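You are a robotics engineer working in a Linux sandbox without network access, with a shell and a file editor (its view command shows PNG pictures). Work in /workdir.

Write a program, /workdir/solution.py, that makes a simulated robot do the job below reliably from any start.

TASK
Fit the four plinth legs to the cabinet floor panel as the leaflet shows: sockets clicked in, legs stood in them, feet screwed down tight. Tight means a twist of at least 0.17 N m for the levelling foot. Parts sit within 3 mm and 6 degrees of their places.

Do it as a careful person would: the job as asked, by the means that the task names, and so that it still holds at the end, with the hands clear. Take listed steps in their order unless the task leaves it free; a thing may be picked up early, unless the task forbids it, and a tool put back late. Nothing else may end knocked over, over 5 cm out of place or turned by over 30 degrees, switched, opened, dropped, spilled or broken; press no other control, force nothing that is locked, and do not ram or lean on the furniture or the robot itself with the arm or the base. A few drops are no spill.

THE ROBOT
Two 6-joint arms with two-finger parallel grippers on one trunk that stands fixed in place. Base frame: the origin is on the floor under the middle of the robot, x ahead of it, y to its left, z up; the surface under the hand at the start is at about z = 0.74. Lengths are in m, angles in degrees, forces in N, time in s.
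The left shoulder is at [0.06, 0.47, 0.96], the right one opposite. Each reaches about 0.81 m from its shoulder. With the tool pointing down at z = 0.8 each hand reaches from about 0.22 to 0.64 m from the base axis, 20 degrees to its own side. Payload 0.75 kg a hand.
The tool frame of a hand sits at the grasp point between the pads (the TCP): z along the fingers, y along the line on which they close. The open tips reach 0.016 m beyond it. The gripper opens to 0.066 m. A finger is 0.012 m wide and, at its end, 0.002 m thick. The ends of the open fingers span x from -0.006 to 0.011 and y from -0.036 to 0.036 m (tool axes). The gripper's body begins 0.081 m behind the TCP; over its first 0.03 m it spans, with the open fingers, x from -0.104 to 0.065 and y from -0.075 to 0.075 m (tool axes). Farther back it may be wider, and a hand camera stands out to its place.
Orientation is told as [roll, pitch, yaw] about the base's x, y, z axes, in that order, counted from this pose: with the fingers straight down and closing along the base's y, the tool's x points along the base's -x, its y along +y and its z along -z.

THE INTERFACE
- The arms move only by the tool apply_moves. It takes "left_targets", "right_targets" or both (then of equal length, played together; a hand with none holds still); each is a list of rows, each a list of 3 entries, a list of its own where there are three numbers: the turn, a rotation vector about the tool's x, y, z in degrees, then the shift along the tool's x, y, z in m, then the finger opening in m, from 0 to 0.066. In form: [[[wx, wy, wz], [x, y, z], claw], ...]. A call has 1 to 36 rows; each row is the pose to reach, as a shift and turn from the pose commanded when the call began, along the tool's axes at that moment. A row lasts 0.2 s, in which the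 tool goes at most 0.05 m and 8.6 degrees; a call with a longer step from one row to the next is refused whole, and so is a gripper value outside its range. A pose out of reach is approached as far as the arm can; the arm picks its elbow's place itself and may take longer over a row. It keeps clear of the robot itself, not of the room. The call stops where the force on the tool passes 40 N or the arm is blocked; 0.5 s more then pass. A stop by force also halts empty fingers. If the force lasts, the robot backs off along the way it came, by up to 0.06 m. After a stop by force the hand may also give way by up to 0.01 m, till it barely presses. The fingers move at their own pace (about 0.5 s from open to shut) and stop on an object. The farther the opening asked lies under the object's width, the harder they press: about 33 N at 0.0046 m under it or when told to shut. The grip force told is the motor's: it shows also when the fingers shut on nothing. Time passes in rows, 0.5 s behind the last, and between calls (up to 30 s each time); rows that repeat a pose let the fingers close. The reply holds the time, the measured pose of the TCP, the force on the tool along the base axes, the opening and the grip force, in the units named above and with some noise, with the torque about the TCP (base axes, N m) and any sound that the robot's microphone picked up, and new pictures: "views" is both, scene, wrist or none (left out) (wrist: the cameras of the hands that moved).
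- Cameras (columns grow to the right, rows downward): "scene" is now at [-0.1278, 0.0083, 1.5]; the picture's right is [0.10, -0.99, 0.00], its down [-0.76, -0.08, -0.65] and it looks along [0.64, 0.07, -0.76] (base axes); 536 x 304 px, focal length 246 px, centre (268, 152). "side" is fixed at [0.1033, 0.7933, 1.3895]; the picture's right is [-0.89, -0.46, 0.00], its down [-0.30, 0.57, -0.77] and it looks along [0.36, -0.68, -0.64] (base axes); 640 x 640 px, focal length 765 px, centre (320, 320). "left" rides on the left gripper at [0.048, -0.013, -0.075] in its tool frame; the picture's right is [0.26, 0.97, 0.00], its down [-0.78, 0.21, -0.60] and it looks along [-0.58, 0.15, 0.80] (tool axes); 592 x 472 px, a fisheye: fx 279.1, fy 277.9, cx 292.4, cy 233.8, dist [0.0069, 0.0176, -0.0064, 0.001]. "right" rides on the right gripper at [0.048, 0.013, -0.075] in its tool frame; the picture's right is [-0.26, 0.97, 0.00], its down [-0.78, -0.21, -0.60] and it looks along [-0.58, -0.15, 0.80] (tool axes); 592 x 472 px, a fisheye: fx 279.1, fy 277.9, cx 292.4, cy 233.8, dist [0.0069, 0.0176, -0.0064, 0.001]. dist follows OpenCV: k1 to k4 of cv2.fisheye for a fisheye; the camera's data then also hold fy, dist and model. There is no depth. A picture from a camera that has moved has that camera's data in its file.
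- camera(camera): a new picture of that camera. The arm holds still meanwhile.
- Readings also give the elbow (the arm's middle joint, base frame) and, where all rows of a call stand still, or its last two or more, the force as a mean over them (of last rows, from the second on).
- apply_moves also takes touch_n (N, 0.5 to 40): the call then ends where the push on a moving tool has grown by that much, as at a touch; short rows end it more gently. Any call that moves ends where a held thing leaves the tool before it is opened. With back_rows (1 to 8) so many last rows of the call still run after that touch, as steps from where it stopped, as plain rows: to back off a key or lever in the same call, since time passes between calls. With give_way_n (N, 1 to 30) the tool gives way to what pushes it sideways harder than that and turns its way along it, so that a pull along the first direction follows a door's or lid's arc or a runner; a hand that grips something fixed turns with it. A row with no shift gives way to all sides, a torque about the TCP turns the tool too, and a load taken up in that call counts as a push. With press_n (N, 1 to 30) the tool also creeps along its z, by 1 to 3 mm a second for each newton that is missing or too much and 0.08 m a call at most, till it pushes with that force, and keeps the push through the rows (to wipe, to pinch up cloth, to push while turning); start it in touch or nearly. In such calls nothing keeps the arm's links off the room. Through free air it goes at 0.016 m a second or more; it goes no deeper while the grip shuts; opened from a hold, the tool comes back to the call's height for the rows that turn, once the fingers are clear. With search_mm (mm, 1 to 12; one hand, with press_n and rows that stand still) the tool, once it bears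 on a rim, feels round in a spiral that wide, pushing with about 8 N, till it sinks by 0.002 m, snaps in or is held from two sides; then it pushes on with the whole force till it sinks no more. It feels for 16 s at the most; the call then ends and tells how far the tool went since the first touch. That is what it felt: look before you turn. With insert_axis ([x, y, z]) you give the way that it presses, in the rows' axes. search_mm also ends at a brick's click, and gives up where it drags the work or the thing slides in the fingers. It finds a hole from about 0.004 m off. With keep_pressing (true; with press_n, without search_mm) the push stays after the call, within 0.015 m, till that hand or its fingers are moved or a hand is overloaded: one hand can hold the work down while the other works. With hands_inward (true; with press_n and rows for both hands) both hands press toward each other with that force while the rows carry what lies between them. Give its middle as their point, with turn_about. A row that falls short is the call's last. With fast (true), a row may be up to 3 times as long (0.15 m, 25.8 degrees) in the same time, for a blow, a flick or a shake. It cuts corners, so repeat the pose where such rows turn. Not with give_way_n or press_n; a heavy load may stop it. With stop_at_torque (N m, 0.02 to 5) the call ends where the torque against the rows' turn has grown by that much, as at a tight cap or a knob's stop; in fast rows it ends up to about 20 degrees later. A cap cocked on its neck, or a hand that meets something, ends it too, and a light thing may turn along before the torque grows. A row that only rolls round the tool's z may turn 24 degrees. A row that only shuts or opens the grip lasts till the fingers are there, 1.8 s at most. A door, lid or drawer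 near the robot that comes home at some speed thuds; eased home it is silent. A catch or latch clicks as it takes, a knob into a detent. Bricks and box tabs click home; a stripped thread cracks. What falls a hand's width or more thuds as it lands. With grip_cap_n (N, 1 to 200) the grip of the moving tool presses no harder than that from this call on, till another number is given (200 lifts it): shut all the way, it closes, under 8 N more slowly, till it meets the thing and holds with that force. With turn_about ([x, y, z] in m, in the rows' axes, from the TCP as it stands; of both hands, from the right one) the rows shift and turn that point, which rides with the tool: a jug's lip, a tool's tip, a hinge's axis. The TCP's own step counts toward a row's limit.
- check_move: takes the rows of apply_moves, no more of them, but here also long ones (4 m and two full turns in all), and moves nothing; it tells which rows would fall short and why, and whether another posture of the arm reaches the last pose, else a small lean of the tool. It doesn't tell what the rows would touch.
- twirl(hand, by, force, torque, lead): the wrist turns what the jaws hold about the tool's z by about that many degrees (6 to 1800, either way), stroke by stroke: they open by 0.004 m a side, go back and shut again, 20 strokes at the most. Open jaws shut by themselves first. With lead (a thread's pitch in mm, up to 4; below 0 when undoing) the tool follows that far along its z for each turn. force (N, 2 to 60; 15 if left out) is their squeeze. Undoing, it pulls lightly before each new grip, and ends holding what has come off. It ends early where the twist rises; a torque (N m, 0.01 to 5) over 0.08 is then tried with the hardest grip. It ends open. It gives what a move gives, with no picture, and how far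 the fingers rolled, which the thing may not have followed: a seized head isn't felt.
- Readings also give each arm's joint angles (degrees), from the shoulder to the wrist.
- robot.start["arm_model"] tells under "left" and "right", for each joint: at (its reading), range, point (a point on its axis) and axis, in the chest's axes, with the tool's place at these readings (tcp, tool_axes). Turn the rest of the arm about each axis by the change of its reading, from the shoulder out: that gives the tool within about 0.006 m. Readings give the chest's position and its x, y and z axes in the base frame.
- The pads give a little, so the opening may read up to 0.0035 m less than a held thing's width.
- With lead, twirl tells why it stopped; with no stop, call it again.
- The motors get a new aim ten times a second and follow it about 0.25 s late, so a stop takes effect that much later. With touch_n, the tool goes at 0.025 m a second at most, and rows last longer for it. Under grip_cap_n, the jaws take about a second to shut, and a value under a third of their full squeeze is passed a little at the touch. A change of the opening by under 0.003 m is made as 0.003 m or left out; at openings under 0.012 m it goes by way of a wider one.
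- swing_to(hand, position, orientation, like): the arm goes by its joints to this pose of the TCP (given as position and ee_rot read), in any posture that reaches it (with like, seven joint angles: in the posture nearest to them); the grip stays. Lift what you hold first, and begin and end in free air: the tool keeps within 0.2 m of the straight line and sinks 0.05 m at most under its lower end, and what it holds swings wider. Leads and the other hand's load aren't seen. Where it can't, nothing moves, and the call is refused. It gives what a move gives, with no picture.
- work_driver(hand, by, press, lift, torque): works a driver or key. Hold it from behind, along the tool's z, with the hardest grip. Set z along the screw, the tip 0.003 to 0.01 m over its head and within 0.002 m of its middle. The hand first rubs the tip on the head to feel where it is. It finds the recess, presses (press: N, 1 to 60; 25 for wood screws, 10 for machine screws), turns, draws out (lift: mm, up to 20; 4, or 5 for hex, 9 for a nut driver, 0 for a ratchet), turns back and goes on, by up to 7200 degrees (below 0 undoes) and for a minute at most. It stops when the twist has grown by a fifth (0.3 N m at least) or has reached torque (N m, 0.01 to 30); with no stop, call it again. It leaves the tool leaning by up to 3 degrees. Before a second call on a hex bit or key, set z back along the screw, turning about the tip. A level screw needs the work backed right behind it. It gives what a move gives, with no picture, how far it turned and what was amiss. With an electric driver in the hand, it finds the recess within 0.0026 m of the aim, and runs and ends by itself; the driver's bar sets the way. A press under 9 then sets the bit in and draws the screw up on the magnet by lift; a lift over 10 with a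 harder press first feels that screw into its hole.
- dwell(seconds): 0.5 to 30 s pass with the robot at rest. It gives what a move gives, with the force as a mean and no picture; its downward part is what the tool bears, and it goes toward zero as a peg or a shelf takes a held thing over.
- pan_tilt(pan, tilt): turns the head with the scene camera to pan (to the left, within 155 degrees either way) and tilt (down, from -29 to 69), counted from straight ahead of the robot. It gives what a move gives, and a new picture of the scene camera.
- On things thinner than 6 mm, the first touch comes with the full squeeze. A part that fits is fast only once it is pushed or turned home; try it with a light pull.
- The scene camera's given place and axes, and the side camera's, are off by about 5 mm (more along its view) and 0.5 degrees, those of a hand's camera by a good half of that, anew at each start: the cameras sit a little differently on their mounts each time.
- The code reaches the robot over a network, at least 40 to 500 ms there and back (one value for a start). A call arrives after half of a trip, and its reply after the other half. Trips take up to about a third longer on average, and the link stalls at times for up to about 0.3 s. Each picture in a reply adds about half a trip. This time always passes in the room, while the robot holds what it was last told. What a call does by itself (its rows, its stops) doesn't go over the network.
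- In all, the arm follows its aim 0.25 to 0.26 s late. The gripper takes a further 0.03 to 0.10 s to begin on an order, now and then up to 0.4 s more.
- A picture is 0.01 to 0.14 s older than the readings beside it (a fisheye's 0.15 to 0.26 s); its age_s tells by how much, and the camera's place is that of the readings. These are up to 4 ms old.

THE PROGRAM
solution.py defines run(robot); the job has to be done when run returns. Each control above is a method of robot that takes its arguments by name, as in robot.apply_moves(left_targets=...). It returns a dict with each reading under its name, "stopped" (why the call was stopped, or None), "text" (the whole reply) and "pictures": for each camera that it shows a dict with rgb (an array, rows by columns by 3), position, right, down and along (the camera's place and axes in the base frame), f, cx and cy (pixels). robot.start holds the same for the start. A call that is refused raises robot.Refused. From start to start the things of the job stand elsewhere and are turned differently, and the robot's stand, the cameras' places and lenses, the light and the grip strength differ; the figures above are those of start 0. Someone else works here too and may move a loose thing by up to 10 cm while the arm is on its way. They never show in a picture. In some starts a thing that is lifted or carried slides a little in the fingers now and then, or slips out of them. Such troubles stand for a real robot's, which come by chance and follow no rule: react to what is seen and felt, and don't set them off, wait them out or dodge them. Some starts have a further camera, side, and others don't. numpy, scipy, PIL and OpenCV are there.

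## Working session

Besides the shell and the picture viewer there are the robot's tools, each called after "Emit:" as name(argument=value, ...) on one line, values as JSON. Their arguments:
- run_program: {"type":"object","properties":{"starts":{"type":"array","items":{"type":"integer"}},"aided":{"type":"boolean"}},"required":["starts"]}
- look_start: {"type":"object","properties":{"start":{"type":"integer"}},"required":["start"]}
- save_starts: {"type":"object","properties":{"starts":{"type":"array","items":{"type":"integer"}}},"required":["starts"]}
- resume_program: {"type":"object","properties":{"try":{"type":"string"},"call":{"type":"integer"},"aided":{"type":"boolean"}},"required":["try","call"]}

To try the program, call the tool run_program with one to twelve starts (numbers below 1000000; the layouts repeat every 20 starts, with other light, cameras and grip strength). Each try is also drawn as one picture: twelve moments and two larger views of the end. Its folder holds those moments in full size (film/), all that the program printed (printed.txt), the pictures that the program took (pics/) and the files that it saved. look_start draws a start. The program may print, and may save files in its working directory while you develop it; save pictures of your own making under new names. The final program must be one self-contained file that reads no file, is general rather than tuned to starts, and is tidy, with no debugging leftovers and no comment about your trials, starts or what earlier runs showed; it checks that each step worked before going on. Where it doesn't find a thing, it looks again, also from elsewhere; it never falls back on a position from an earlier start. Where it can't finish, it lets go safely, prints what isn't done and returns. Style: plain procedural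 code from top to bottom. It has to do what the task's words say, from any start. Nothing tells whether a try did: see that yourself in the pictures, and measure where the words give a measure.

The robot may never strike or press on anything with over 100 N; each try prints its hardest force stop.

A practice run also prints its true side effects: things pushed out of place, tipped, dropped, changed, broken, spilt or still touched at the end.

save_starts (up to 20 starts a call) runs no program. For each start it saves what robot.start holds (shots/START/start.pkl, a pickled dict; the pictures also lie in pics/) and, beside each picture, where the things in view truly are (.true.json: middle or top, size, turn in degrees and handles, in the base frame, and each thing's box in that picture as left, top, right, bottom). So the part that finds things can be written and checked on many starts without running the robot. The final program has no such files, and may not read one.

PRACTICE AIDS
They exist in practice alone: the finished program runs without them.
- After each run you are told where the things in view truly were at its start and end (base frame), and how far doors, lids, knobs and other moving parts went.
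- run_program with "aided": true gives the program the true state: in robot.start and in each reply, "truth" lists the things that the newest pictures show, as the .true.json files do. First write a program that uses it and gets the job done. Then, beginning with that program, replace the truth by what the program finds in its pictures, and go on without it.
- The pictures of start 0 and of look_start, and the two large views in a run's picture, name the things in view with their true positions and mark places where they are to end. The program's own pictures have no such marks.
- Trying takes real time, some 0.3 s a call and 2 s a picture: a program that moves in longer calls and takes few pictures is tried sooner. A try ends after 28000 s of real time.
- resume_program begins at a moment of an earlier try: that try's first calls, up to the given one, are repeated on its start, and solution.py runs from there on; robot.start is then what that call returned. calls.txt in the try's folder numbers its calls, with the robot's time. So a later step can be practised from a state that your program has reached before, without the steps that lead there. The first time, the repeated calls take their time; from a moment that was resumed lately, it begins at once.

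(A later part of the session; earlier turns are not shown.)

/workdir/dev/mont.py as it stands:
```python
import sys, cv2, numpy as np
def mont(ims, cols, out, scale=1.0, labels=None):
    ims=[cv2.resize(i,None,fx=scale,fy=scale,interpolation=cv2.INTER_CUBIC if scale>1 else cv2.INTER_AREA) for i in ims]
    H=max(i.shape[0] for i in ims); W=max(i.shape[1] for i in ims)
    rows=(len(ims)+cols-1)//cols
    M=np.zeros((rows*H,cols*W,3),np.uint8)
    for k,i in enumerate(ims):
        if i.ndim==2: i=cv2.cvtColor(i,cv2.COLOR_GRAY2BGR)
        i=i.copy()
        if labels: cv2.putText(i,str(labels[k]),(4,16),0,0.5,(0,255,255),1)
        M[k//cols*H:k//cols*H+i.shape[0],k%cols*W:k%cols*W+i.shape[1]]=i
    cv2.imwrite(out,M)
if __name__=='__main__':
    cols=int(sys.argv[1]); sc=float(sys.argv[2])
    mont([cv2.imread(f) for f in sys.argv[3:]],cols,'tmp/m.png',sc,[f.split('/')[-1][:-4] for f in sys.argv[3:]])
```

```bash
cd /workdir; cat dev/d_task.py
```

```text
# ---------------------------------------------------------------- finding the panel and the racks

def corner_place(corner, kind):
    return flat(corner[0] * CORNER[0], corner[1] * CORNER[1], SEAT_Z[kind])


def rack_place(kind, column):
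    return flat(RACK_ROWS[kind][0], column * RACK_COLUMN, RACK_ROWS[kind][1])


def group_of(arm, name):
    """What shows of the panel or of the arm's rack, as a list of (kind, pose)."""
    if name == "panel":
        return [("panel", np.eye(4))] + [(kind, corner_place(corner, kind)) for kind, corner in arm["fitted"]]
    return [(kind, rack_place(kind, column)) for kind, column in arm["stock"]]


def survey(arm, name):
    """Find the panel or the arm's rack roughly with the head camera, turning the head if need be."""
    side = SIDE[arm["hand"]] * (name == "rack")
    guess = flat(0.5, side * 0.38, PANEL_Z if name == "panel" else RACK_Z)
    for pan, tilt in ((0, 50), (25 * (side or 1), 45), (-15 * (side or 1), 55)):
        picture = arm["robot"].pan_tilt(pan=pan, tilt=tilt)["pictures"]["scene"]
        place, score, _ = search(make_view(picture), stated_pose(picture), group_of(arm, name), guess, (0.25, 0.3), 45, 0.004)
        say(arm, "survey", name, place, score)  # DEV
        if score > 0.3:
            arm[name] = place
            return
    raise Stuck(f"the {name} is not to be seen")


def calibrate(arm):
    """Find the arm's joint offsets by looking at the panel from several poses."""
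    side, looks, group = SIDE[arm["hand"]], [], group_of(arm, "panel")
    poses = ((-0.09, 0.13, 0.19, 0, 0), (-0.08, 0.15, 0.14, -40, 0), (-0.06, 0.13, 0.13, -10, 20),
             (-0.08, 0.13, 0.09, 0, 0), (-0.09, 0.13, 0.13, 30, 0))
    for attempt in range(4):
        survey(arm, "panel")
        looks = []
        for x, y, height, yaw, tilt in poses:
            target = tool_at(arm["panel"] @ flat(x - 0.015 * attempt, side * y, 0), height, side * yaw, tilt)
            travel(arm, within_reach(arm, target), 0.0 if looks else CLEAR_Z)
            view = sight(arm)
            if not looks and not fit_mount(arm, view):
                break
            camera, guess = camera_pose(arm), arm["panel"]
            if not looks:
                guess = search(view, camera, group, guess, (0.13, 0.13), 15, 0.004)[0]
            seen, _, share = fit_free(view, group, inv(camera) @ guess, [0.015] * 3 + [4] * 3, WIDE)
            say(arm, "cal", share)  # DEV
            if share < 0.85:
                break
            looks.append((arm["reading"], seen))
            offsets, panel, worst = solve_offsets(arm, looks, arm["panel"])
            say(arm, "cal", offsets, panel, worst)  # DEV
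            if worst > 2.5:
                break
            arm["offsets"], arm["panel"] = offsets, panel
        else:
            return
        park(arm)
    raise Stuck("the hand's camera does not make out the panel")


def find(arm, name, view, wide=False):
    """Update the place of the panel or of the rack from a view; tells whether it was found."""
    group, guess = group_of(arm, name), arm[name]
    if wide:
        guess, score, seen = search(view, camera_pose(arm), group, guess, (0.13, 0.13), 25)
        say(arm, " search", name, guess, score, seen)  # DEV
    fits = []
    for reaches in (FINE, WIDE):
        fits.append(fit_standing(arm, view, group, guess, reaches))
        if fits[-1][3] > 0.9:
            break
    place, trim, count, share = max(fits, key=lambda fit: fit[3])
    found = share > (0.5 if name == "rack" else 0.65 if len(group) > 5 else 0.75)
    say(arm, " find", name, place, count, share, len(fits), "trim", trim * (1, 1, 1e3), "" if found else "FAILED")  # DEV
    if found:
        arm[name], arm["trim"] = place, trim
    return found


def overlook(arm, name, spot):
    """Find the panel or the rack from above a spot on it; failing that, from other poses and with the head camera."""
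    side = SIDE[arm["hand"]]
    for attempt, (x, y, yaw) in enumerate(((0, 0, 0), (-0.06, 0.06, -15), (-0.03, -0.05, 10), (0, 0, 0), (-0.06, 0.04, 0))):
        if attempt == 3:
            park(arm)
            survey(arm, name)
        above = flat(*carry(arm[name], spot)[:2] + (x, side * y), 0)
        travel(arm, within_reach(arm, tool_at(above, 0.99, side * yaw, 15 * bool(arm["held"]))), CLEAR_Z)
        view = look(arm)
        if name == "panel" and find(arm, name, view) or find(arm, name, view, wide=True):
            return
    raise Stuck(f"the {name} is not to be found")


def fit_part(view, kind, guess, spread, spins=(0,), shape=None):
    """The pose of one part in the camera's frame, free to shift and to turn about the place of the grip."""
    middle = pose((0, 0, GRIP_Z[kind]))
    fits = [fit_free(view, [(shape or kind, inv(middle))], guess @ flat(0, 0, 0, spin) @ middle, spread, FINE)
            for spin in spins]
    seen, count, share = max(fits, key=lambda fit: fit[2])
    return seen @ inv(middle), count, share


def look(arm):
    """A view from the hand. It also shows how a held part sits in the fingers, which then blocks the sight too."""
    view = sight(arm)
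    if not arm["held"]:
        return view
    kind, grip = arm["held"]
    shape, spins = ("whole leg", (0, -20, 20)) if kind == "leg" else (kind, (0,))
    spread = (0.002, 0.002, 0.002, 1.5, 1.5, {"socket": 1.0, "leg": 6.0, "foot": 4.0}[kind])
    fits = []
    for slide in SLIDES:
        fits.append(fit_part(view, kind, inv(arm["mount"]) @ slide @ grip, spread, spins, shape))
        if fits[-1][2] > 0.8:
            break
    seen, count, share = max(fits, key=lambda fit: fit[2])
    change = arm["mount"] @ seen @ inv(grip)  # DEV
    say(arm, " held", kind, change[:3, 3] * 1e3, turn_of(change), count, share, len(fits), round(grip_width(arm) * 1e3, 1), "" if share > 0.6 else "FAILED")  # DEV
    if share < 0.6:
        raise Stuck(f"the {kind} does not sit right in the fingers")
    arm["held"] = kind, arm["mount"] @ seen
    return dict(view, blockers=view["blockers"] + placed(OUTER_HULLS[shape], seen))


# ---------------------------------------------------------------- taking a part

def overreach(arm, tool):
    return max(0.0, stretch(arm, tool) - LONGEST_REACH)


def best_spin(arm, kind, seat, grip):
    """Of the turns of a part that fit its seat alike, the handiest one, after its cost."""
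    options = []
    for spin in range(-180, 180, SYMMETRY[kind]):
        tool = raised(seat, ENTRY_Z[kind] - SEAT_Z[kind] + 0.02) @ flat(0, 0, 0, spin) @ grip
        if abs(yaw_of(tool)) <= 90:
            options.append((abs(yaw_of(tool)) / 5 + 1e4 * overreach(arm, tool), spin))
    return min(options)


def plan_grip(arm, kind, part, seat):
    """The most upright grip that reaches both places, as the tool's pose in the part's frame."""
    options = []
    for tilt in range(20 if kind == "leg" else 0, 55, 5):
        for yaw in GRIP_YAWS[kind]:
            grip = tool_at(np.eye(4), GRIP_Z[kind], yaw, tilt)
            cost = tilt + abs(yaw_of(part @ grip)) / 10 + 1e4 * overreach(arm, raised(part, 0.05) @ grip)
            options.append((cost + best_spin(arm, kind, seat, grip)[0], grip))
    return min(options, key=lambda option: option[0])[1]


def find_in_rack(arm, view, kind, guess):
    """The place of one part, which sits loosely in the rack; None if it does not show there."""
    spins = {"socket": (0, -20, 20), "leg": (0,), "foot": (0, -10, 10)}[kind]
    fits = [fit_standing(arm, view, [(kind, np.eye(4))], guess @ flat(0, 0, 0, spin), FINE, 6) for spin in spins]
    place, trim, count, share = max(fits, key=lambda fit: fit[3])
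    say(arm, " part", kind, inv(guess) @ place, count, share, "" if share > 0.7 else "FAILED")  # DEV
    if share < 0.7:
        return None
    arm["trim"] = trim
    return flat(*place[:3, 3], yaw_of(guess) + wrap(yaw_of(place) - yaw_of(guess), min(60, SYMMETRY[kind])))


def lift(arm, heights):
    """Raise the tool in steps, each of which makes up for the sideways drift of the last."""
    start = tool_pose(arm)
    for height in heights:
        move(arm, within_reach(arm, raised(start, height)))


def grasp(arm, kind, part, grip):
    """Close on a part from just above it; tells whether the fingers hold it."""
    settle(arm, part @ grip @ pose((0, 0, -0.012)), 0.003, 3)
    settle(arm, part @ grip, 0.0015, 4)
    set_opening(arm, 0.0)
    held = inv(tool_pose(arm)) @ part
    say(arm, " grasped", (grip @ held)[:3, 3] * 1e3, turn_of(held @ grip), grip_width(arm) * 1e3)  # DEV
    if abs(grip_width(arm) - GRIP_WIDTH[kind]) > 0.003:
        let_go(arm)
        return False
    held[1, 3] -= carry(held, (0, 0, GRIP_Z[kind]))[1]
    arm["held"] = kind, held
    return True


def let_go(arm):
    arm["held"] = None
    tool = tool_pose(arm)
    set_opening(arm, OPEN)
    for back in (0.012, 0.03, 0.06):
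        move(arm, within_reach(arm, tool @ pose((0, 0, -back))))


def take(arm, kind, corner):
    """Take a part of this kind from the rack, gripped so that it can be fitted at the corner."""
    column = min((column for other, column in arm["stock"] if other == kind), key=lambda c: c * SIDE[arm["hand"]])
    slot, seat = rack_place(kind, column), arm["panel"] @ corner_place(corner, kind)
    for _ in range(4):
        overlook(arm, "rack", (slot[0, 3] / 2 - 0.03, 0, 0))
        part = arm["rack"] @ slot
        for back in (0.07, 0.04):
            grip = plan_grip(arm, kind, part, seat)
            settle(arm, within_reach(arm, part @ grip @ pose((0, 0, -back))), 0.004, 3)
            view = sight(arm)
            if back > 0.05 and find(arm, "rack", view):
                part = arm["rack"] @ slot
            part = find_in_rack(arm, view, kind, part)
            if part is None:
                break
        say(arm, "take", kind, column, corner, turn_of(grip @ DOWN))  # DEV
        if part is not None and grasp(arm, kind, part, grip):
            arm["stock"].remove((kind, column))
            lift(arm, (0.012, 0.026, 0.05))
            return
    raise Stuck(f"no {kind} could be taken from the rack")


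# ---------------------------------------------------------------- fitting a part

def part_pose(arm):
    return tool_pose(arm) @ arm["held"][1]


def seat_pose(arm, corner):
    kind, grip = arm["held"]
    seat = arm["panel"] @ corner_place(corner, kind)
    return seat @ flat(0, 0, 0, best_spin(arm, kind, seat, inv(grip))[1])


def over_seat(arm, seat, gap):
    """The tool's pose with the held part upright over its seat, a gap short of entering."""
    kind, grip = arm["held"]
    return raised(seat, ENTRY_Z[kind] - SEAT_Z[kind] + gap) @ inv(grip)


def gap_left(arm, seat):
    """How far the held part still is from entering its seat; below zero once it is in."""
    kind = arm["held"][0]
    return part_pose(arm)[2, 3] - seat[2, 3] + SEAT_Z[kind] - ENTRY_Z[kind]


def push(arm, force, rows, **options):
    """Push the held part along its own axis."""
    axis = -arm["held"][1][:3, 2]
    return play(arm, still_rows(arm, rows), press_n=force, insert_axis=axis.round(3).tolist(), **options)


def line_up(arm, corner):
    """Bring the held part just over its seat, which is returned; None if the panel is not where it was."""
    kind = arm["held"][0]
    ahead = pose((-0.04 if kind == "socket" else 0.0, 0, 0))
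    travel(arm, within_reach(arm, over_seat(arm, seat_pose(arm, corner), 0.035) @ ahead), CARRY_Z[kind])
    if not find(arm, "panel", look(arm)):
        return None
    settle(arm, over_seat(arm, seat_pose(arm, corner), 0.014), 0.002, 4)
    if not find(arm, "panel", look(arm)):
        return None
    return seat_pose(arm, corner)


def enter(arm, seat):
    """Lower the held part into its seat, feeling for it if need be; tells whether it went in."""
    for gap in (0.014, 0.01, 0.007, 0.005, 0.003, 0.001, -0.001):
        if gap_left(arm, seat) > gap - 0.001:
            move(arm, over_seat(arm, seat, gap))
    say(arm, "  at", inv(seat) @ part_pose(arm))  # DEV
    push(arm, 7, 8)
    say(arm, "  gap", gap_left(arm, seat) * 1e3, inv(seat) @ part_pose(arm))  # DEV
    if gap_left(arm, seat) > -0.007:
        push(arm, 10, 10, search_mm=4)
        say(arm, "  gap", gap_left(arm, seat) * 1e3, inv(seat) @ part_pose(arm))  # DEV
    return gap_left(arm, seat) < -0.007


def insert(arm, corner):
    for _ in range(5):
        seat = line_up(arm, corner)
        if seat is None:
            overlook(arm, "panel", (-0.08, corner[1] * 0.12, 0))
        elif enter(arm, seat):
            return
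        else:
            lift(arm, (0.01, 0.02, 0.035))
    raise Stuck(f"the {arm['held'][0]} does not go in")


def click_in(arm):
    """Press a socket till it clicks and ease off again; tells whether it did."""
    clicked = any("heard" in push(arm, force, 10) for force in (20, 26, 30))
    push(arm, 5, 10)
    return clicked


def screw_down(arm, foot):
    """Turn a foot down stroke by stroke, with the open hand centred on it anew each time; tells whether it is tight."""
    tight = 0
    for _ in range(24):
        settle(arm, tool_at(flat(*foot[:3, 3]), 0.034, 45 + wrap(yaw_of(foot), 30)), 0.003, 3)
        view, camera = sight(arm), camera_pose(arm)
        seen, _, share = fit_part(view, "foot", inv(camera) @ flat(*foot[:3, 3], yaw_of(foot)),
                                  (0.003, 0.003, 0.003, 0.5, 0.5, 6), (0, 10, 20))
        if share < 0.6:
            return False
        foot = camera @ seen
        settle(arm, tool_at(flat(*foot[:3, 3]), 0.034, 45 + wrap(yaw_of(foot), 30)), 0.001, 3)
        reply = arm["reading"] = arm["robot"].twirl(hand=arm["hand"], by=140, lead=3, torque=FOOT_TORQUE)
        say(arm, "  twirl", foot, share, (inv(flat(*foot[:3, 3])) @ tool_pose(arm))[:3, 3] * 1e3, extra_text(reply))  # DEV
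        tight = tight + 1 if "torque asked" in reply["text"] else 0
        if tight == 2:
            return True
    return False


def seated(arm, kind, corner):
    """Look whether a part stands upright at its place on the panel; from two poses before saying no."""
    for attempt in range(2):
        if attempt:
            overlook(arm, "panel", corner_place(corner, kind)[:3, 3] - (0.04, 0, 0))
        view = sight(arm)
        if not find(arm, "panel", view):
            continue
        base = inv(camera_pose(arm)) @ arm["panel"] @ corner_place(corner, "socket")
        fits = [fit_free(view, [(kind, flat(0, 0, SEAT_Z[kind], spin))], base, (0.0007, 0.0007, 0.003, 1, 1, 5), FINE)
                for spin in ((0, 10, 20) if kind == "foot" else (0,))]
        seen, count, share = max(fits, key=lambda fit: fit[2])
        error = inv(base) @ seen
        good = share > (0.45 if kind == "leg" else 0.6) and -0.005 < error[2, 3] < 0.003 and lean_of(error) < 4
        say(arm, " seated", kind, error, count, share, "" if good else "FAILED")  # DEV
        say_truth(kind if kind != "leg" else "plinth", arm["panel"] @ corner_place(corner, kind))  # DEV
        if good:
            return True
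    return False


def fit(arm, kind, corner):
    take(arm, kind, corner)
    insert(arm, corner)
    if kind == "foot":
        foot, arm["held"] = part_pose(arm), None
        set_opening(arm, OPEN)
        done = screw_down(arm, foot)
    elif kind == "leg":
        push(arm, 10, 10)
        push(arm, 6, 5)
        done = True
    else:
        done = click_in(arm)
    let_go(arm)
    arm["fitted"].append((kind, corner))
    if not (seated(arm, kind, corner) and done):
        arm["fitted"].pop()
        raise Stuck(f"the {kind} is not home")


# ---------------------------------------------------------------- moving the panel

def rack_gap(arm, panel):
    """How far the panel keeps from the arm's rack."""
    gaps = []
    for first, first_half, second, second_half in ((panel, PANEL_HALF, arm["rack"], RACK_HALF),
                                                   (arm["rack"], RACK_HALF, panel, PANEL_HALF)):
        corners = carry(inv(first) @ second, np.c_[rectangle(*second_half), np.zeros(4)])[:, :2]
        gaps += [*corners.min(0) - first_half, *-corners.max(0) - first_half]
    return max(gaps)


def screwing_pose(arm, panel):
    return tool_at(panel @ corner_place((1, SIDE[arm["hand"]]), "foot"), GRIP_Z["foot"] + 0.045)


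def partway(shift, part):
    return pose(part * shift[:3, 3], part * turn_of(shift))


def plan_pull(arms):
    """The least shift of the panel, in its own frame, that brings its far corners within easy reach."""
    def cost(shift):
        total = norm(shift[:2, 3]) + abs(yaw_of(shift)) * 0.003
        for arm in arms:
            gap = min(rack_gap(arm, arm["panel"] @ partway(shift, part)) for part in (0.5, 1))
            total += 20 * max(0.0, stretch(arm, screwing_pose(arm, arm["panel"] @ shift)) + 0.012 - LONGEST_REACH)
            total += 20 * max(0.0, 0.015 - gap)
        return total

    return min((flat(x, y, 0, yaw) for x in np.arange(0, -0.25, -0.01) for y in np.arange(-0.06, 0.061, 0.015)
                for yaw in range(-12, 13, 4)), key=cost)


def move_both(arms, targets, pace):
    count = max(len(rows_to(arm, target, pace)) for arm, target in zip(arms, targets))
    rows = {arm["hand"] + "_targets": rows_to(arm, target, pace, count) for arm, target in zip(arms, targets)}
    reading = arms[0]["robot"].apply_moves(views="none", **rows)
    for arm in arms:
        arm["reading"] = reading
        trace_move(arm, rows[arm["hand"] + "_targets"], {})  # DEV


def pull_panel(arms):
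    """Draw the panel nearer, with the shut fingers of each hand in a near socket. Returns how far it came."""
    hooks = [tool_at(corner_place((-1, SIDE[arm["hand"]]), "socket"), 0.034) @ pose((-0.003, 0, 0)) for arm in arms]
    for arm, hook in zip(arms, hooks):
        overlook(arm, "panel", hook[:3, 3])
    shift = plan_pull(arms)
    say(None, "pull", shift)  # DEV
    for arm, hook in zip(arms, hooks):
        settle(arm, within_reach(arm, raised(arm["panel"] @ hook, 0.05)), 0.005)
        if not find(arm, "panel", sight(arm)):
            raise Stuck("panel moved")
        set_opening(arm, 0.0)
        settle(arm, raised(arm["panel"] @ hook, 0.02), 0.002)
        settle(arm, arm["panel"] @ hook, 0.003, 3)
    for part in (*np.linspace(0, 1, 3 + int(norm(shift[:3, 3]) / 0.015))[1:], 1.0):
        move_both(arms, [arm["panel"] @ partway(shift, part) @ hook for arm, hook in zip(arms, hooks)], 0.006)
    ends = [pose((0.004, 0, 0)) @ tool_pose(arm) for arm in arms]
    for height in (0.004, 0.01, 0.02, 0.07):
        move_both(arms, [raised(end, height) for end in ends], 0.02)
    for arm in arms:
        arm["panel"] = arm["panel"] @ shift
        set_opening(arm, OPEN)
        if not seated(arm, "socket", (-1, SIDE[arm["hand"]])):
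            raise Stuck("a socket came loose")
        say(arm, " stretch", stretch(arm, screwing_pose(arm, arm["panel"])) * 1e3, "gap", rack_gap(arm, arm["panel"]) * 1e3)  # DEV
        park(arm)
    return shift


def push_panel_back(arm, shift):
    """Undo the pull, with the open fingers against the middle of the panel's near edge."""
    overlook(arm, "panel", (-0.1, 0.05, 0))
    home = arm["panel"] @ inv(shift)
    pusher = tool_at(flat(-PANEL_HALF[0] - 0.006, 0, 0), 0.004)
    for _ in range(3):
        way = inv(arm["panel"]) @ home
        say(arm, "push back", way)  # DEV
        if way[0, 3] < 0.015:
            return
        start = arm["panel"] @ flat(-0.014, 0, 0) @ pusher
        travel(arm, raised(start, 0.04), CLEAR_Z)
        settle(arm, start, 0.002)
        if tool_pose(arm)[2, 3] > start[2, 3] + 0.005:
            return
        for part in (*np.linspace(0, 1, 3 + int(way[0, 3] / 0.015))[1:], 1.0):
            if move(arm, arm["panel"] @ partway(way, part) @ pusher, 0.006)["stopped"]:
                break
        arm["panel"] = home
        move(arm, pose((-0.02, 0, 0.01)) @ tool_pose(arm))
        overlook(arm, "panel", (-0.1, 0.05, 0))


# ---------------------------------------------------------------- the job

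def run(robot):
    robot = Recorder(robot)  # DEV
    fitted = []
    arms = [dict(make_arm(robot, hand), fitted=fitted, stock=[(kind, column) for kind in RACK_ROWS for column in (-1, 1)])
            for hand in HANDS]
    try:
        for arm in arms:
            park(arm)
        for arm in arms:
            survey(arm, "rack")
            calibrate(arm)
            park(arm)
        for kind, row in (("socket", -1), ("socket", 1), ("leg", 1), ("leg", -1), ("foot", 1), ("foot", -1)):
            if (kind, row) == ("socket", 1):
                shift = pull_panel(arms)
            for arm in arms:
                fit(arm, kind, (row, SIDE[arm["hand"]]))
                park(arm)
        push_panel_back(arms[0], shift)
        park(arms[0])
        print("Done: four legs are fitted.")
    except (Stuck, robot.Refused) as trouble:
        print("Not done:", trouble, MARK["calls"], len(fitted))
        for arm in arms:  # DEV
            arm["held"] = None  # DEV
            sight(arm)  # DEV
    finally:  # DEV
        dump_log()  # DEV
```

```bash
cd /workdir; cat dev/b_vision.py; cat dev/ev.py; cat dev/pics.py; cat dev/replay.py
```

```text
# ---------------------------------------------------------------- pictures

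def pixels(view, points):
    """Where points, given in the camera's frame, show in the picture."""
    x, y, z = np.moveaxis(points, -1, 0)
    if view.get("model") == "fisheye":
        radius = np.maximum(np.hypot(x, y), 1e-9)
        angle = np.arctan2(radius, z)
        scale = angle * np.polyval([*view["dist"][::-1], 1], np.minimum(angle, 1.5) ** 2) / radius
    else:
        scale = 1 / np.maximum(z, 1e-6)
    return np.stack([view["cx"] + view["f"] * x * scale, view["cy"] + view.get("fy", view["f"]) * y * scale], -1)


def fisheye_rays(view, spots):
    x, y = (spots[..., 0] - view["cx"]) / view["f"], (spots[..., 1] - view["cy"]) / view["fy"]
    bent = np.maximum(np.hypot(x, y), 1e-9)
    angle = bent
    for _ in range(6):
        angle = bent / np.polyval([*view["dist"][::-1], 1], angle ** 2)
    return np.stack([x * np.sin(angle) / bent, y * np.sin(angle) / bent, np.cos(angle)], -1)


def sample(image, spots):
    """Image values at pixel positions of any shape; 0 outside the image."""
    listed = np.clip(spots.reshape(-1, 2), -10, 5000).astype(np.float32)
    padded = np.vstack([listed, np.zeros((-len(listed) % 512 or 512, 2), np.float32)]).reshape(-1, 512, 2)
    values = cv2.remap(image, padded, None, cv2.INTER_LINEAR)
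    return values.reshape(-1, *image.shape[2:])[:len(listed)].reshape(spots.shape[:-1] + image.shape[2:])


def ramp(values, low, high):
    return np.clip((values - low) / (high - low), 0, 1)


def stated_pose(picture):
    stated = pose(picture["position"])
    stated[:3, :3] = Rotation.from_matrix(np.array([picture[axis] for axis in ("right", "down", "along")]).T).as_matrix()
    return stated


# Edge channels, as mixes of red, green and blue: parts against wood or panel, plain shade, panel against wood.
AGAINST_GROUND, SHADE, WHITENESS = range(3)
CHANNELS = np.array([(1.4, 0.3, -0.7), (0.3, 0.4, 0.3), (-0.3, 0.2, 1.1)], np.float32).T


def make_view(picture, blockers=()):
    """A picture with its colours scaled by the table's, and with what is known to block the sight."""
    rgb = picture["rgb"].astype(np.float32)
    red, green, blue = np.moveaxis(rgb, -1, 0)
    wooden = (red > 60) & (blue < 0.64 * red) & (green > 0.55 * red) & (green < 0.9 * red)
    table = np.median(rgb[wooden], 0) if wooden.sum() > 500 else np.array([180, 139, 90])
    image = (rgb / table * (1.0, 0.77, 0.5)).astype(np.float32)
    red, _, blue = np.moveaxis(cv2.GaussianBlur(image, (0, 0), 0.7), -1, 0)
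    warm = ramp((red - blue) / (red + 0.05), 0.2, 0.32)
    colours = {"wood": warm * ramp(red, 0.35, 0.5),
               "white": (1 - warm) * ramp(red, 0.7, 0.9),
               "dark": 1 - ramp(red, 0.4, 0.55),
               "grey": (1 - warm) * ramp(red, 0.25, 0.38) * (1 - ramp(red, 0.8, 1.0))}
    colours["plastic"] = np.maximum(colours["dark"], colours["grey"])
    colours["ground"] = np.maximum(colours["wood"], colours["white"])
    view = dict(picture, image=image @ CHANNELS, blockers=list(blockers))
    clear = np.ones(red.shape, np.float32)
    if view.get("model") == "fisheye":
        spots = np.moveaxis(np.mgrid[1.5:red.shape[1]:4, 1.5:red.shape[0]:4], 0, -1).swapaxes(0, 1)
        rays = fisheye_rays(view, spots)
        free = ~hidden(rays.reshape(-1, 3), view["blockers"]).reshape(spots.shape[:2]) & (rays[..., 2] > 0.53)
        clear = cv2.resize(free.astype(np.float32), red.shape[::-1])
    view["colours"] = {name: ((2.5 * share - 1.5) * clear).astype(np.float32) for name, share in colours.items()}
    view["clear"] = clear
    return view


# ---------------------------------------------------------------- shapes as a camera sees them

def hull(points, margin):
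    """The planes round a convex body, moved outward by the margin."""
    planes = np.unique(ConvexHull(points).equations.round(7), axis=0)
    return planes - (0, 0, 0, margin)


def prism_hull(outline, bottom, top, margin):
    outline = outline[::max(1, len(outline) // 24)]
    return hull([(x, y, z) for x, y in outline for z in (bottom, top)], margin)


OUTER_HULLS = {kind: [prism_hull(*prism, 0.0008) for prism in prisms] for kind, prisms in PRISMS.items()}
INNER_HULLS = {kind: [prism_hull(*prism, -0.0003) for prism in prisms] for kind, prisms in PRISMS.items()}


def finger_hulls(opening):
    return [hull((np.array(points) / 1000 + (0, opening / 2, 0)) * (1, side, 1), 0.0008)
            for points in FINGER_HULLS for side in (-1, 1)]


def placed(hulls, frame):
    return [planes @ inv(frame) for planes in hulls]


def hidden(points, hulls):
    """Which points, given in the camera's frame, lie behind or within one of the bodies."""
    result = np.zeros(len(points), bool)
    for planes in hulls:
        slope = points @ planes[:, :3].T
        crossing = -planes[:, 3] / np.where(np.abs(slope) < 1e-12, 1e-12, slope)
        enter = np.where(slope < 0, crossing, 0).max(1)
        leave = np.where(slope >= 0, crossing, 1).min(1)
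        result |= np.maximum(enter, 0) < np.minimum(leave, 1)
    return result


def along_edge(start, end, outward, channel, sign, spacing):
    """Rows of: point, direction, outward direction, colour channel, sign of the outward step (0: either),
    and whether the edge surely shows."""
    start, end = np.array(start, float), np.array(end, float)
    length = norm(end - start)
    count = max(1, round(length / spacing))
    rows = np.tile(np.r_[start, (end - start) / length, outward, channel, sign, channel != SHADE], (count, 1))
    rows[:, :3] += (np.arange(count)[:, None] + 0.5) / count * (end - start)
    return rows


def edges_of(kind, eye):
    """The edges of one thing that show from the eye, in the thing's frame."""
    found = []
    for index, (outline, bottom, top) in enumerate(PRISMS[kind]):
        contour, crease = (AGAINST_GROUND, 1, 0.0025), (SHADE, -1, 0.0025)
        if kind == "panel":
            contour = crease = (WHITENESS, -1, 0.004)
        elif (kind, index) == ("whole leg", 0):
            contour = (AGAINST_GROUND, 0, 0.0012)
        ends = np.roll(outline, -1, 0)
        normals = (ends - outline)[:, ::-1] * (1, -1)
        facing = ((eye[:2] - outline) * normals).sum(1) > 0
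        upper, lower = (top, bottom) if eye[2] > top else (bottom, top)
        rows = []
        for i, (a, b) in enumerate(zip(outline, ends)):
            outward = (*normals[i] / norm(normals[i]), 0)
            if not facing[i] or kind in ("panel", "socket"):
                rows.append(along_edge((*a, upper), (*b, upper), outward, *(crease if facing[i] else contour)))
            if facing[i] and kind != "panel":
                rows.append(along_edge((*a, lower), (*b, lower), outward, *contour))
            if facing[i] != facing[i - 1] and kind != "panel":
                rows.append(along_edge((*a, bottom), (*a, top), (*a / norm(a), 0), *contour))
        rows = np.vstack(rows)
        others = placed([planes for k, planes in enumerate(INNER_HULLS[kind]) if k != index], pose(-eye))
        found.append(rows[~hidden(rows[:, :3] - eye, others)])
    for outline, height in OPENINGS[kind] if eye[2] > PRISMS[kind][-1][2] else []:
        for a, b in zip(outline, np.roll(outline, -1, 0)):
            inward = (b - a)[::-1] * (-1, 1) / norm(b - a)
            found.append(along_edge((*a, height), (*b, height), (*inward, 0), *crease))
    return np.vstack(found)


def group_edges(group, eye):
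    """The edges of a group, a list of (kind, pose), that show from the eye."""
    bodies = [placed(OUTER_HULLS[kind], pose(-eye) @ frame) if kind != "panel" else [] for kind, frame in group]
    found = []
    for index, (kind, frame) in enumerate(group):
        rows = edges_of(kind, carry(inv(frame), eye))
        rows[:, :9] = (rows[:, :9].reshape(-1, 3) @ frame[:3, :3].T).reshape(-1, 9)
        rows[:, :3] += frame[:3, 3]
        found.append(rows[~hidden(rows[:, :3] - eye, sum(bodies[:index] + bodies[index + 1:], []))])
    rows = np.vstack(found)
    rows[:, 11] *= ~hidden(3 * (rows[:, :3] + 0.003 * rows[:, 6:9] - eye), sum(bodies, []))
    return rows


def finger_edges(opening):
    rows = []
    for side in (-1, 1):
        for start, end, outward in FINGER_EDGES:
            a, b = ((np.array(point) / 1000 + (0, opening / 2, 0)) * (1, side, 1) for point in (start, end))
            rows.append(along_edge(a, b, np.array(outward) * (1, side, 1), AGAINST_GROUND, 1, norm(b - a) / 16)[2:-2])
    return np.vstack(rows)


# ---------------------------------------------------------------- fine fit to edges

def match_edges(view, rows, frame, reach, blockers):
    """For each visible edge point: the nearest like step in the picture, within reach (pixels)."""
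    points = carry(frame, rows[:, :3])
    spots = pixels(view, points)
    height, width = view["clear"].shape
    visible = ((spots > 4) & (spots < (width - 5, height - 5))).all(1) & (points[:, 2] > 0.53 * norm(points, axis=1))
    visible &= ~hidden(points, blockers)
    rows, spots = rows[visible], spots[visible]
    tangent = pixels(view, carry(frame, rows[:, :3] + 1e-4 * rows[:, 3:6])) - spots
    tangent /= np.maximum(norm(tangent, axis=1, keepdims=True), 1e-12)
    normal = tangent[:, ::-1] * (1, -1)
    outward = pixels(view, carry(frame, rows[:, :3] + 1e-4 * rows[:, 6:9])) - spots
    normal *= np.where((outward * normal).sum(1) < 0, -1, 1)[:, None]
    offsets = np.arange(-reach - 1.5, reach + 1.6, 0.5)
    lines = spots[:, None] + offsets[:, None] * normal[:, None]
    profile = sum(sample(view["image"], lines + k * tangent[:, None]) for k in (-1, 0, 1)) / 3
    profile = profile[np.arange(len(rows)), :, rows[:, 9].astype(int)]
    step = profile[:, 4:] - profile[:, :-4]
    step = np.where(rows[:, 10:11] == 0, np.abs(step), step * rows[:, 10:11])
    contrast = step / (profile[:, 4:] + profile[:, :-4] + 0.3)
    before, peak, after, offsets = step[:, :-2], step[:, 1:-1], step[:, 2:], offsets[3:-3]
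    merit = np.minimum(contrast[:, 1:-1], 0.2) * np.exp(-(offsets / reach) ** 2)
    merit *= (peak >= before) & (peak > after) & (contrast[:, 1:-1] > 0.03)
    if blockers:
        rows[:, 11] *= sample(view["clear"], spots + 4 * normal) > 0.5
        merit *= (sample(view["clear"], lines[:, 3:-3]) > 0.3) | (reach <= 4)
    best = np.arange(len(rows)), merit.argmax(1)
    bend = np.minimum(before[best] - 2 * peak[best] + after[best], -1e-9)
    found = offsets[best[1]] + 0.25 * np.clip((before[best] - after[best]) / bend, -1, 1)
    weight = np.where(merit[best] > 0, ramp(contrast[:, 1:-1][best], 0.02, 0.1), 0)
    return rows, spots + found[:, None] * normal, normal, weight


def fit_edges(view, edges, place, spread, reaches, blockers=None):
    """Find the numbers x, expected within +-spread, for which the edges at place(x) match the picture.

    edges(eye) lists the edges and place(x) is their pose in the camera's frame. Returns x, how many
    points of the outlines match and what share of the visible ones that is.
    """
    blockers = view["blockers"] if blockers is None else blockers
    spread = np.array(spread, float)
    x = np.zeros(len(spread))
    for reach in reaches:
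        frame = place(x * spread)
        rows, targets, normal, weight = match_edges(view, edges(inv(frame)[:3, 3]), frame, reach, blockers)
        if (weight > 0).sum() < 8:
            return x * spread, 0, 0.0
        tolerance = max(0.5, reach / 4)

        def misfit(values):
            return ((pixels(view, carry(place(values * spread), rows[:, :3])) - targets) * normal).sum(1)

        for _ in range(4):
            error = misfit(x)
            slope = np.stack([(misfit(x + nudge) - error) / 0.01 for nudge in np.eye(len(x)) * 0.01], 1)
            trust = weight / (1 + (error / tolerance) ** 2) / (1.5 * tolerance) ** 2
            x = x - np.linalg.solve(slope.T @ (slope * trust[:, None]) + np.eye(len(x)), slope.T @ (trust * error) + x)
    matched = ((weight > 0) & (np.abs(misfit(x)) < 1.2))[rows[:, 11] > 0]
    trace_fit(view, rows, targets, weight, misfit(x), place(x * spread))  # DEV
    return x * spread, int(matched.sum()), matched.sum() / max(len(matched), 16)


# ---------------------------------------------------------------- coarse search by colour

def colour_probes(group, eye):
    """Points on and round a group, with the colour that each should show: {(colour, z): [(x, y, weight)]}."""
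    listed = []
    for kind, frame in group:
        if kind == "panel":
            for colour, margin, z in (("white", -0.009, 0.0), ("wood", 0.012, -0.018)):
                corners = rectangle(PANEL_HALF[0] + margin, PANEL_HALF[1] + margin)
                rim = [a + (b - a) * t for a, b in zip(corners, np.roll(corners, -1, 0)) for t in np.arange(12) / 12]
                listed += [(colour, carry(frame, (x, y, z)), 1.0) for x, y in rim]
            continue
        if kind == "leg":
            inner = [("plastic", (x, y, z)) for z in (0.026, 0.103) for x, y in polygon(8, 0.012)]
            inner += [("grey", (x, y, 0.03)) for x, y in polygon(4, 0.01, 45)]
            outer = [(x, y, z) for z in (0.024, 0.104) for x, y in polygon(16, 0.024)]
        else:
            radius, z = (0.022, 0.004) if kind == "socket" else (0.019, 0.033)
            inner = [("dark", (x, y, z)) for x, y in np.vstack([polygon(9, radius), polygon(3, 0.008)])]
            outer = [(x, y, z - 0.003) for x, y in polygon(16, radius + 0.014)]
        listed += [(colour, carry(frame, point), 1.0) for colour, point in inner]
        listed += [("ground", carry(frame, point), 1.0) for point in outer]
    bodies = [planes for kind, frame in group if kind != "panel"
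              for planes in placed(OUTER_HULLS[kind], pose(-eye) @ frame)]
    covered = hidden(np.array([point - eye for _, point, _ in listed]) * 1.5, bodies)
    probes = {}
    for (colour, point, weight), behind in zip(listed, covered):
        if colour in ("dark", "grey", "plastic") or not behind:
            probes.setdefault((colour, round(point[2], 3)), []).append((point[0], point[1], weight))
    return probes


def search(view, camera, group, guess, span, turn, cell=0.003):
    """The best place for a group within span (x, y) and turn of the guess.

    Returns the place, the score there (1 is a full match, 0 none) and the share of it that is in sight.
    """
    probes = colour_probes(group, carry(inv(guess), camera[:3, 3]))
    radius = max(math.hypot(x, y) for points in probes.values() for x, y, _ in points)
    border = int(radius / cell) + 2
    nx, ny = (int(half / cell) + 1 for half in span)
    grid = np.moveaxis(np.mgrid[-nx - border:nx + border + 1, -ny - border:ny + border + 1, 0:1], 0, -1)[:, :, 0] * cell
    maps = {}
    for colour, z in probes:
        spots = pixels(view, carry(inv(camera), grid + guess[:3, 3] + (0, 0, z)))
        maps[colour, z] = cv2.blur(sample(view["colours"][colour], spots), (3, 3))
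    total = sum(weight for points in probes.values() for _, _, weight in points)
    steps = int(turn / math.degrees(2 * cell / radius))
    best, best_score = guess, -1.0
    for yaw in yaw_of(guess) + np.linspace(-turn, turn, 2 * steps + 1) * (steps > 0):
        score = np.zeros((2 * nx + 1, 2 * ny + 1), np.float32)
        rotation = flat(0, 0, 0, yaw)[:2, :2]
        for key, points in probes.items():
            for x, y, weight in points:
                i, j = np.rint(rotation @ (x, y) / cell).astype(int) + border
                score += weight * maps[key][i:i + 2 * nx + 1, j:j + 2 * ny + 1]
        i, j = np.unravel_index(score.argmax(), score.shape)
        if score[i, j] / total > best_score:
            best_score = float(score[i, j] / total)
            best = flat(*guess[:3, 3] + ((i - nx) * cell, (j - ny) * cell, 0), yaw)
    points = np.array([(x, y, z) for (_, z), listed in probes.items() for x, y, _ in listed])
    return best, best_score, float(sample(view["clear"], pixels(view, carry(inv(camera) @ best, points))).mean())
"""python3 dev/ev.py RUNPREFIX : events per run"""
import sys, glob, pickle, re, numpy as np
for d in sorted(glob.glob(f'/workdir/runs/{sys.argv[1]}_start*'), key=lambda s: int(s.split('start')[1])):
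    T = open(d + '/trace.txt').read().split('\n')
    print('==', d.split('/')[-1], [l for l in T if l and not l[:4].strip().isdigit()])
    L = pickle.load(open(d + '/log.pkl', 'rb')); last = {}
    for i, (n, k, r) in enumerate(L):
        for x in r.get('truth') or []:
            if 'rack' in x['name'] or 'panel' in x['name']:
                key = x['name'][-5:] + ('' if 'panel' in x['name'] else 'L' if x['centre'][1] > 0 else 'R')
                if key in last:
                    dd = (np.array(x['centre'][:2]) - last[key][1]['centre'][:2]) * 1e3
                    if np.hypot(*dd) > 7: print(f'     moved {key} {last[key][0]}-{i} t={r.get("time")} {dd.round()} {x["yaw"] - last[key][1]["yaw"]}')
                last[key] = (i, x)
        if r.get('heard') and r['heard'] != 'snap': print('     heard', i, r['heard'])
    for l in T:
        m = re.search(r'held \w+ \[(.*?)\] \[(.*?)\]', l)
        big = m and (max(abs(float(v)) for v in m[1].split()) > 2.5 or max(abs(float(v)) for v in m[2].split()[:2]) > 2.5)
        if 'FAILED' in l or big or ('stopped in' in l and 'it sank' not in l) or ('went since' in l and 'it sank' not in l): print(l[:220])
"""python3 dev/pics.py RUN SCALE CALL... : montage of the pictures at (or just before) these calls"""
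import sys,cv2,os,pickle
sys.path.insert(0,'/workdir/dev')
from mont import mont
run=sys.argv[1]
L=pickle.load(open(f'/workdir/runs/{run}/log.pkl','rb'))
numbers = sorted({int(f.split('_')[0]) for f in os.listdir(f'/workdir/runs/{run}/pics') if f.endswith('.png')})
index = dict(zip([i for i, l in enumerate(L) if l[2].get('pictures')], numbers))
calls=[max(i for i in index if i<=int(c)) for c in sys.argv[3:]]
ims=[cv2.imread(f'/workdir/runs/{run}/pics/{index[i]:03d}_{list(L[i][2]["pictures"])[0]}.png') for i in calls]
mont(ims,1 if len(ims)==1 else 2 if len(ims)<=4 else 3,'/workdir/tmp/m.png',float(sys.argv[2]),calls)
"""python3 dev/replay.py RUN [--now] [CALL[,CALL..] ...] : replays a run's log through its (or the present) program and draws the fits at those calls."""
import sys, pickle, types, cv2, numpy as np
sys.path.insert(0, '/workdir/dev')
from mont import mont
class Done(BaseException): pass
def replay(run, now=False, upto=None, quiet=False, moves=False, keep=()):
    L = pickle.load(open(f'/workdir/runs/{run}/log.pkl', 'rb'))
    import os
    numbers = sorted({int(f.split('_')[0]) for f in os.listdir(f'/workdir/runs/{run}/pics') if f.endswith('.png')})
    index = dict(zip([i for i, l in enumerate(L) if l[2].get('pictures')], numbers))
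    def full(i):
        r = dict(L[i][2])
        if r.get('pictures'):
            r['pictures'] = {c: dict(p, rgb=cv2.imread(f'/workdir/runs/{run}/pics/{index[i]:03d}_{c}.png')[..., ::-1]) for c, p in r['pictures'].items()}
        return r
    class Robot:
        class Refused(Exception): pass
        def __init__(s): s.start = full(0); s.i = 0
        def __getattr__(s, name):
            def call(**kw):
                s.i += 1
                if s.i >= len(L) or (upto and s.i > upto): raise Done()
                if L[s.i][0] != name or L[s.i][1].get('views') != kw.get('views'): print('DIVERGED at', s.i, name, L[s.i][0]); raise Done()
                return full(s.i)
            return call
    m = types.ModuleType('sol')
    exec(compile(open('/workdir/solution.py' if now else f'/workdir/runs/{run}/solution.py').read(), 'sol', 'exec'), m.__dict__)
    m.MARK['replay'] = True; m.MARK['moves'] = moves; m.MARK['keep'] = keep
    keeper = m.trace_fit
    m.trace_fit = lambda *a: keeper(*a) if m.MARK['calls'] in keep else None
    if quiet: m.say = lambda *a: None
    try: m.run(Robot())
    except Done: pass
    return m, L
def draw(m, fits, zoom=2, gamma=0.6):
    view = fits[0][1]
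    im = (255 * (view['rgb'][..., ::-1] / 255.) ** gamma).astype(np.uint8)
    im = cv2.resize(im, None, fx=zoom, fy=zoom, interpolation=cv2.INTER_CUBIC)
    for _, view, rows, targets, weight, err, frame in fits:
        for q, w, e in zip(m.pixels(view, m.carry(frame, rows[:, :3])), weight, err):
            cv2.circle(im, tuple(int(v) for v in ((q + 0.5) * zoom - 0.5) * 16), 8 * zoom, (255, 0, 0) if w == 0 else (0, 255, 0) if abs(e) < 1 else (0, 0, 255), -1, cv2.LINE_AA, 4)
    return im
if __name__ == '__main__':
    args = [a for a in sys.argv[2:] if not a.startswith('--')]
    calls = [int(a) for a in args]
    m, L = replay(sys.argv[1], '--now' in sys.argv, max(calls) if calls else None, quiet='--say' not in sys.argv and bool(calls), moves='--moves' in sys.argv, keep=calls)
    ims = []
    for c in calls:
        fits = [f for f in m.FITS if f[0] == c]
        if '--last' in sys.argv: fits = fits[-1:]
        if '--crop' in sys.argv: ims.append(draw(m, fits, 3)[240:1080, 450:1350])
        else: ims.append(draw(m, fits, 2))
    if ims: mont(ims, 1 if len(ims) == 1 else 2 if len(ims) <= 4 else 3, '/workdir/tmp/m.png', 1.0 if len(ims) == 1 else 0.62 if len(ims) <= 4 else 0.5, calls)
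```

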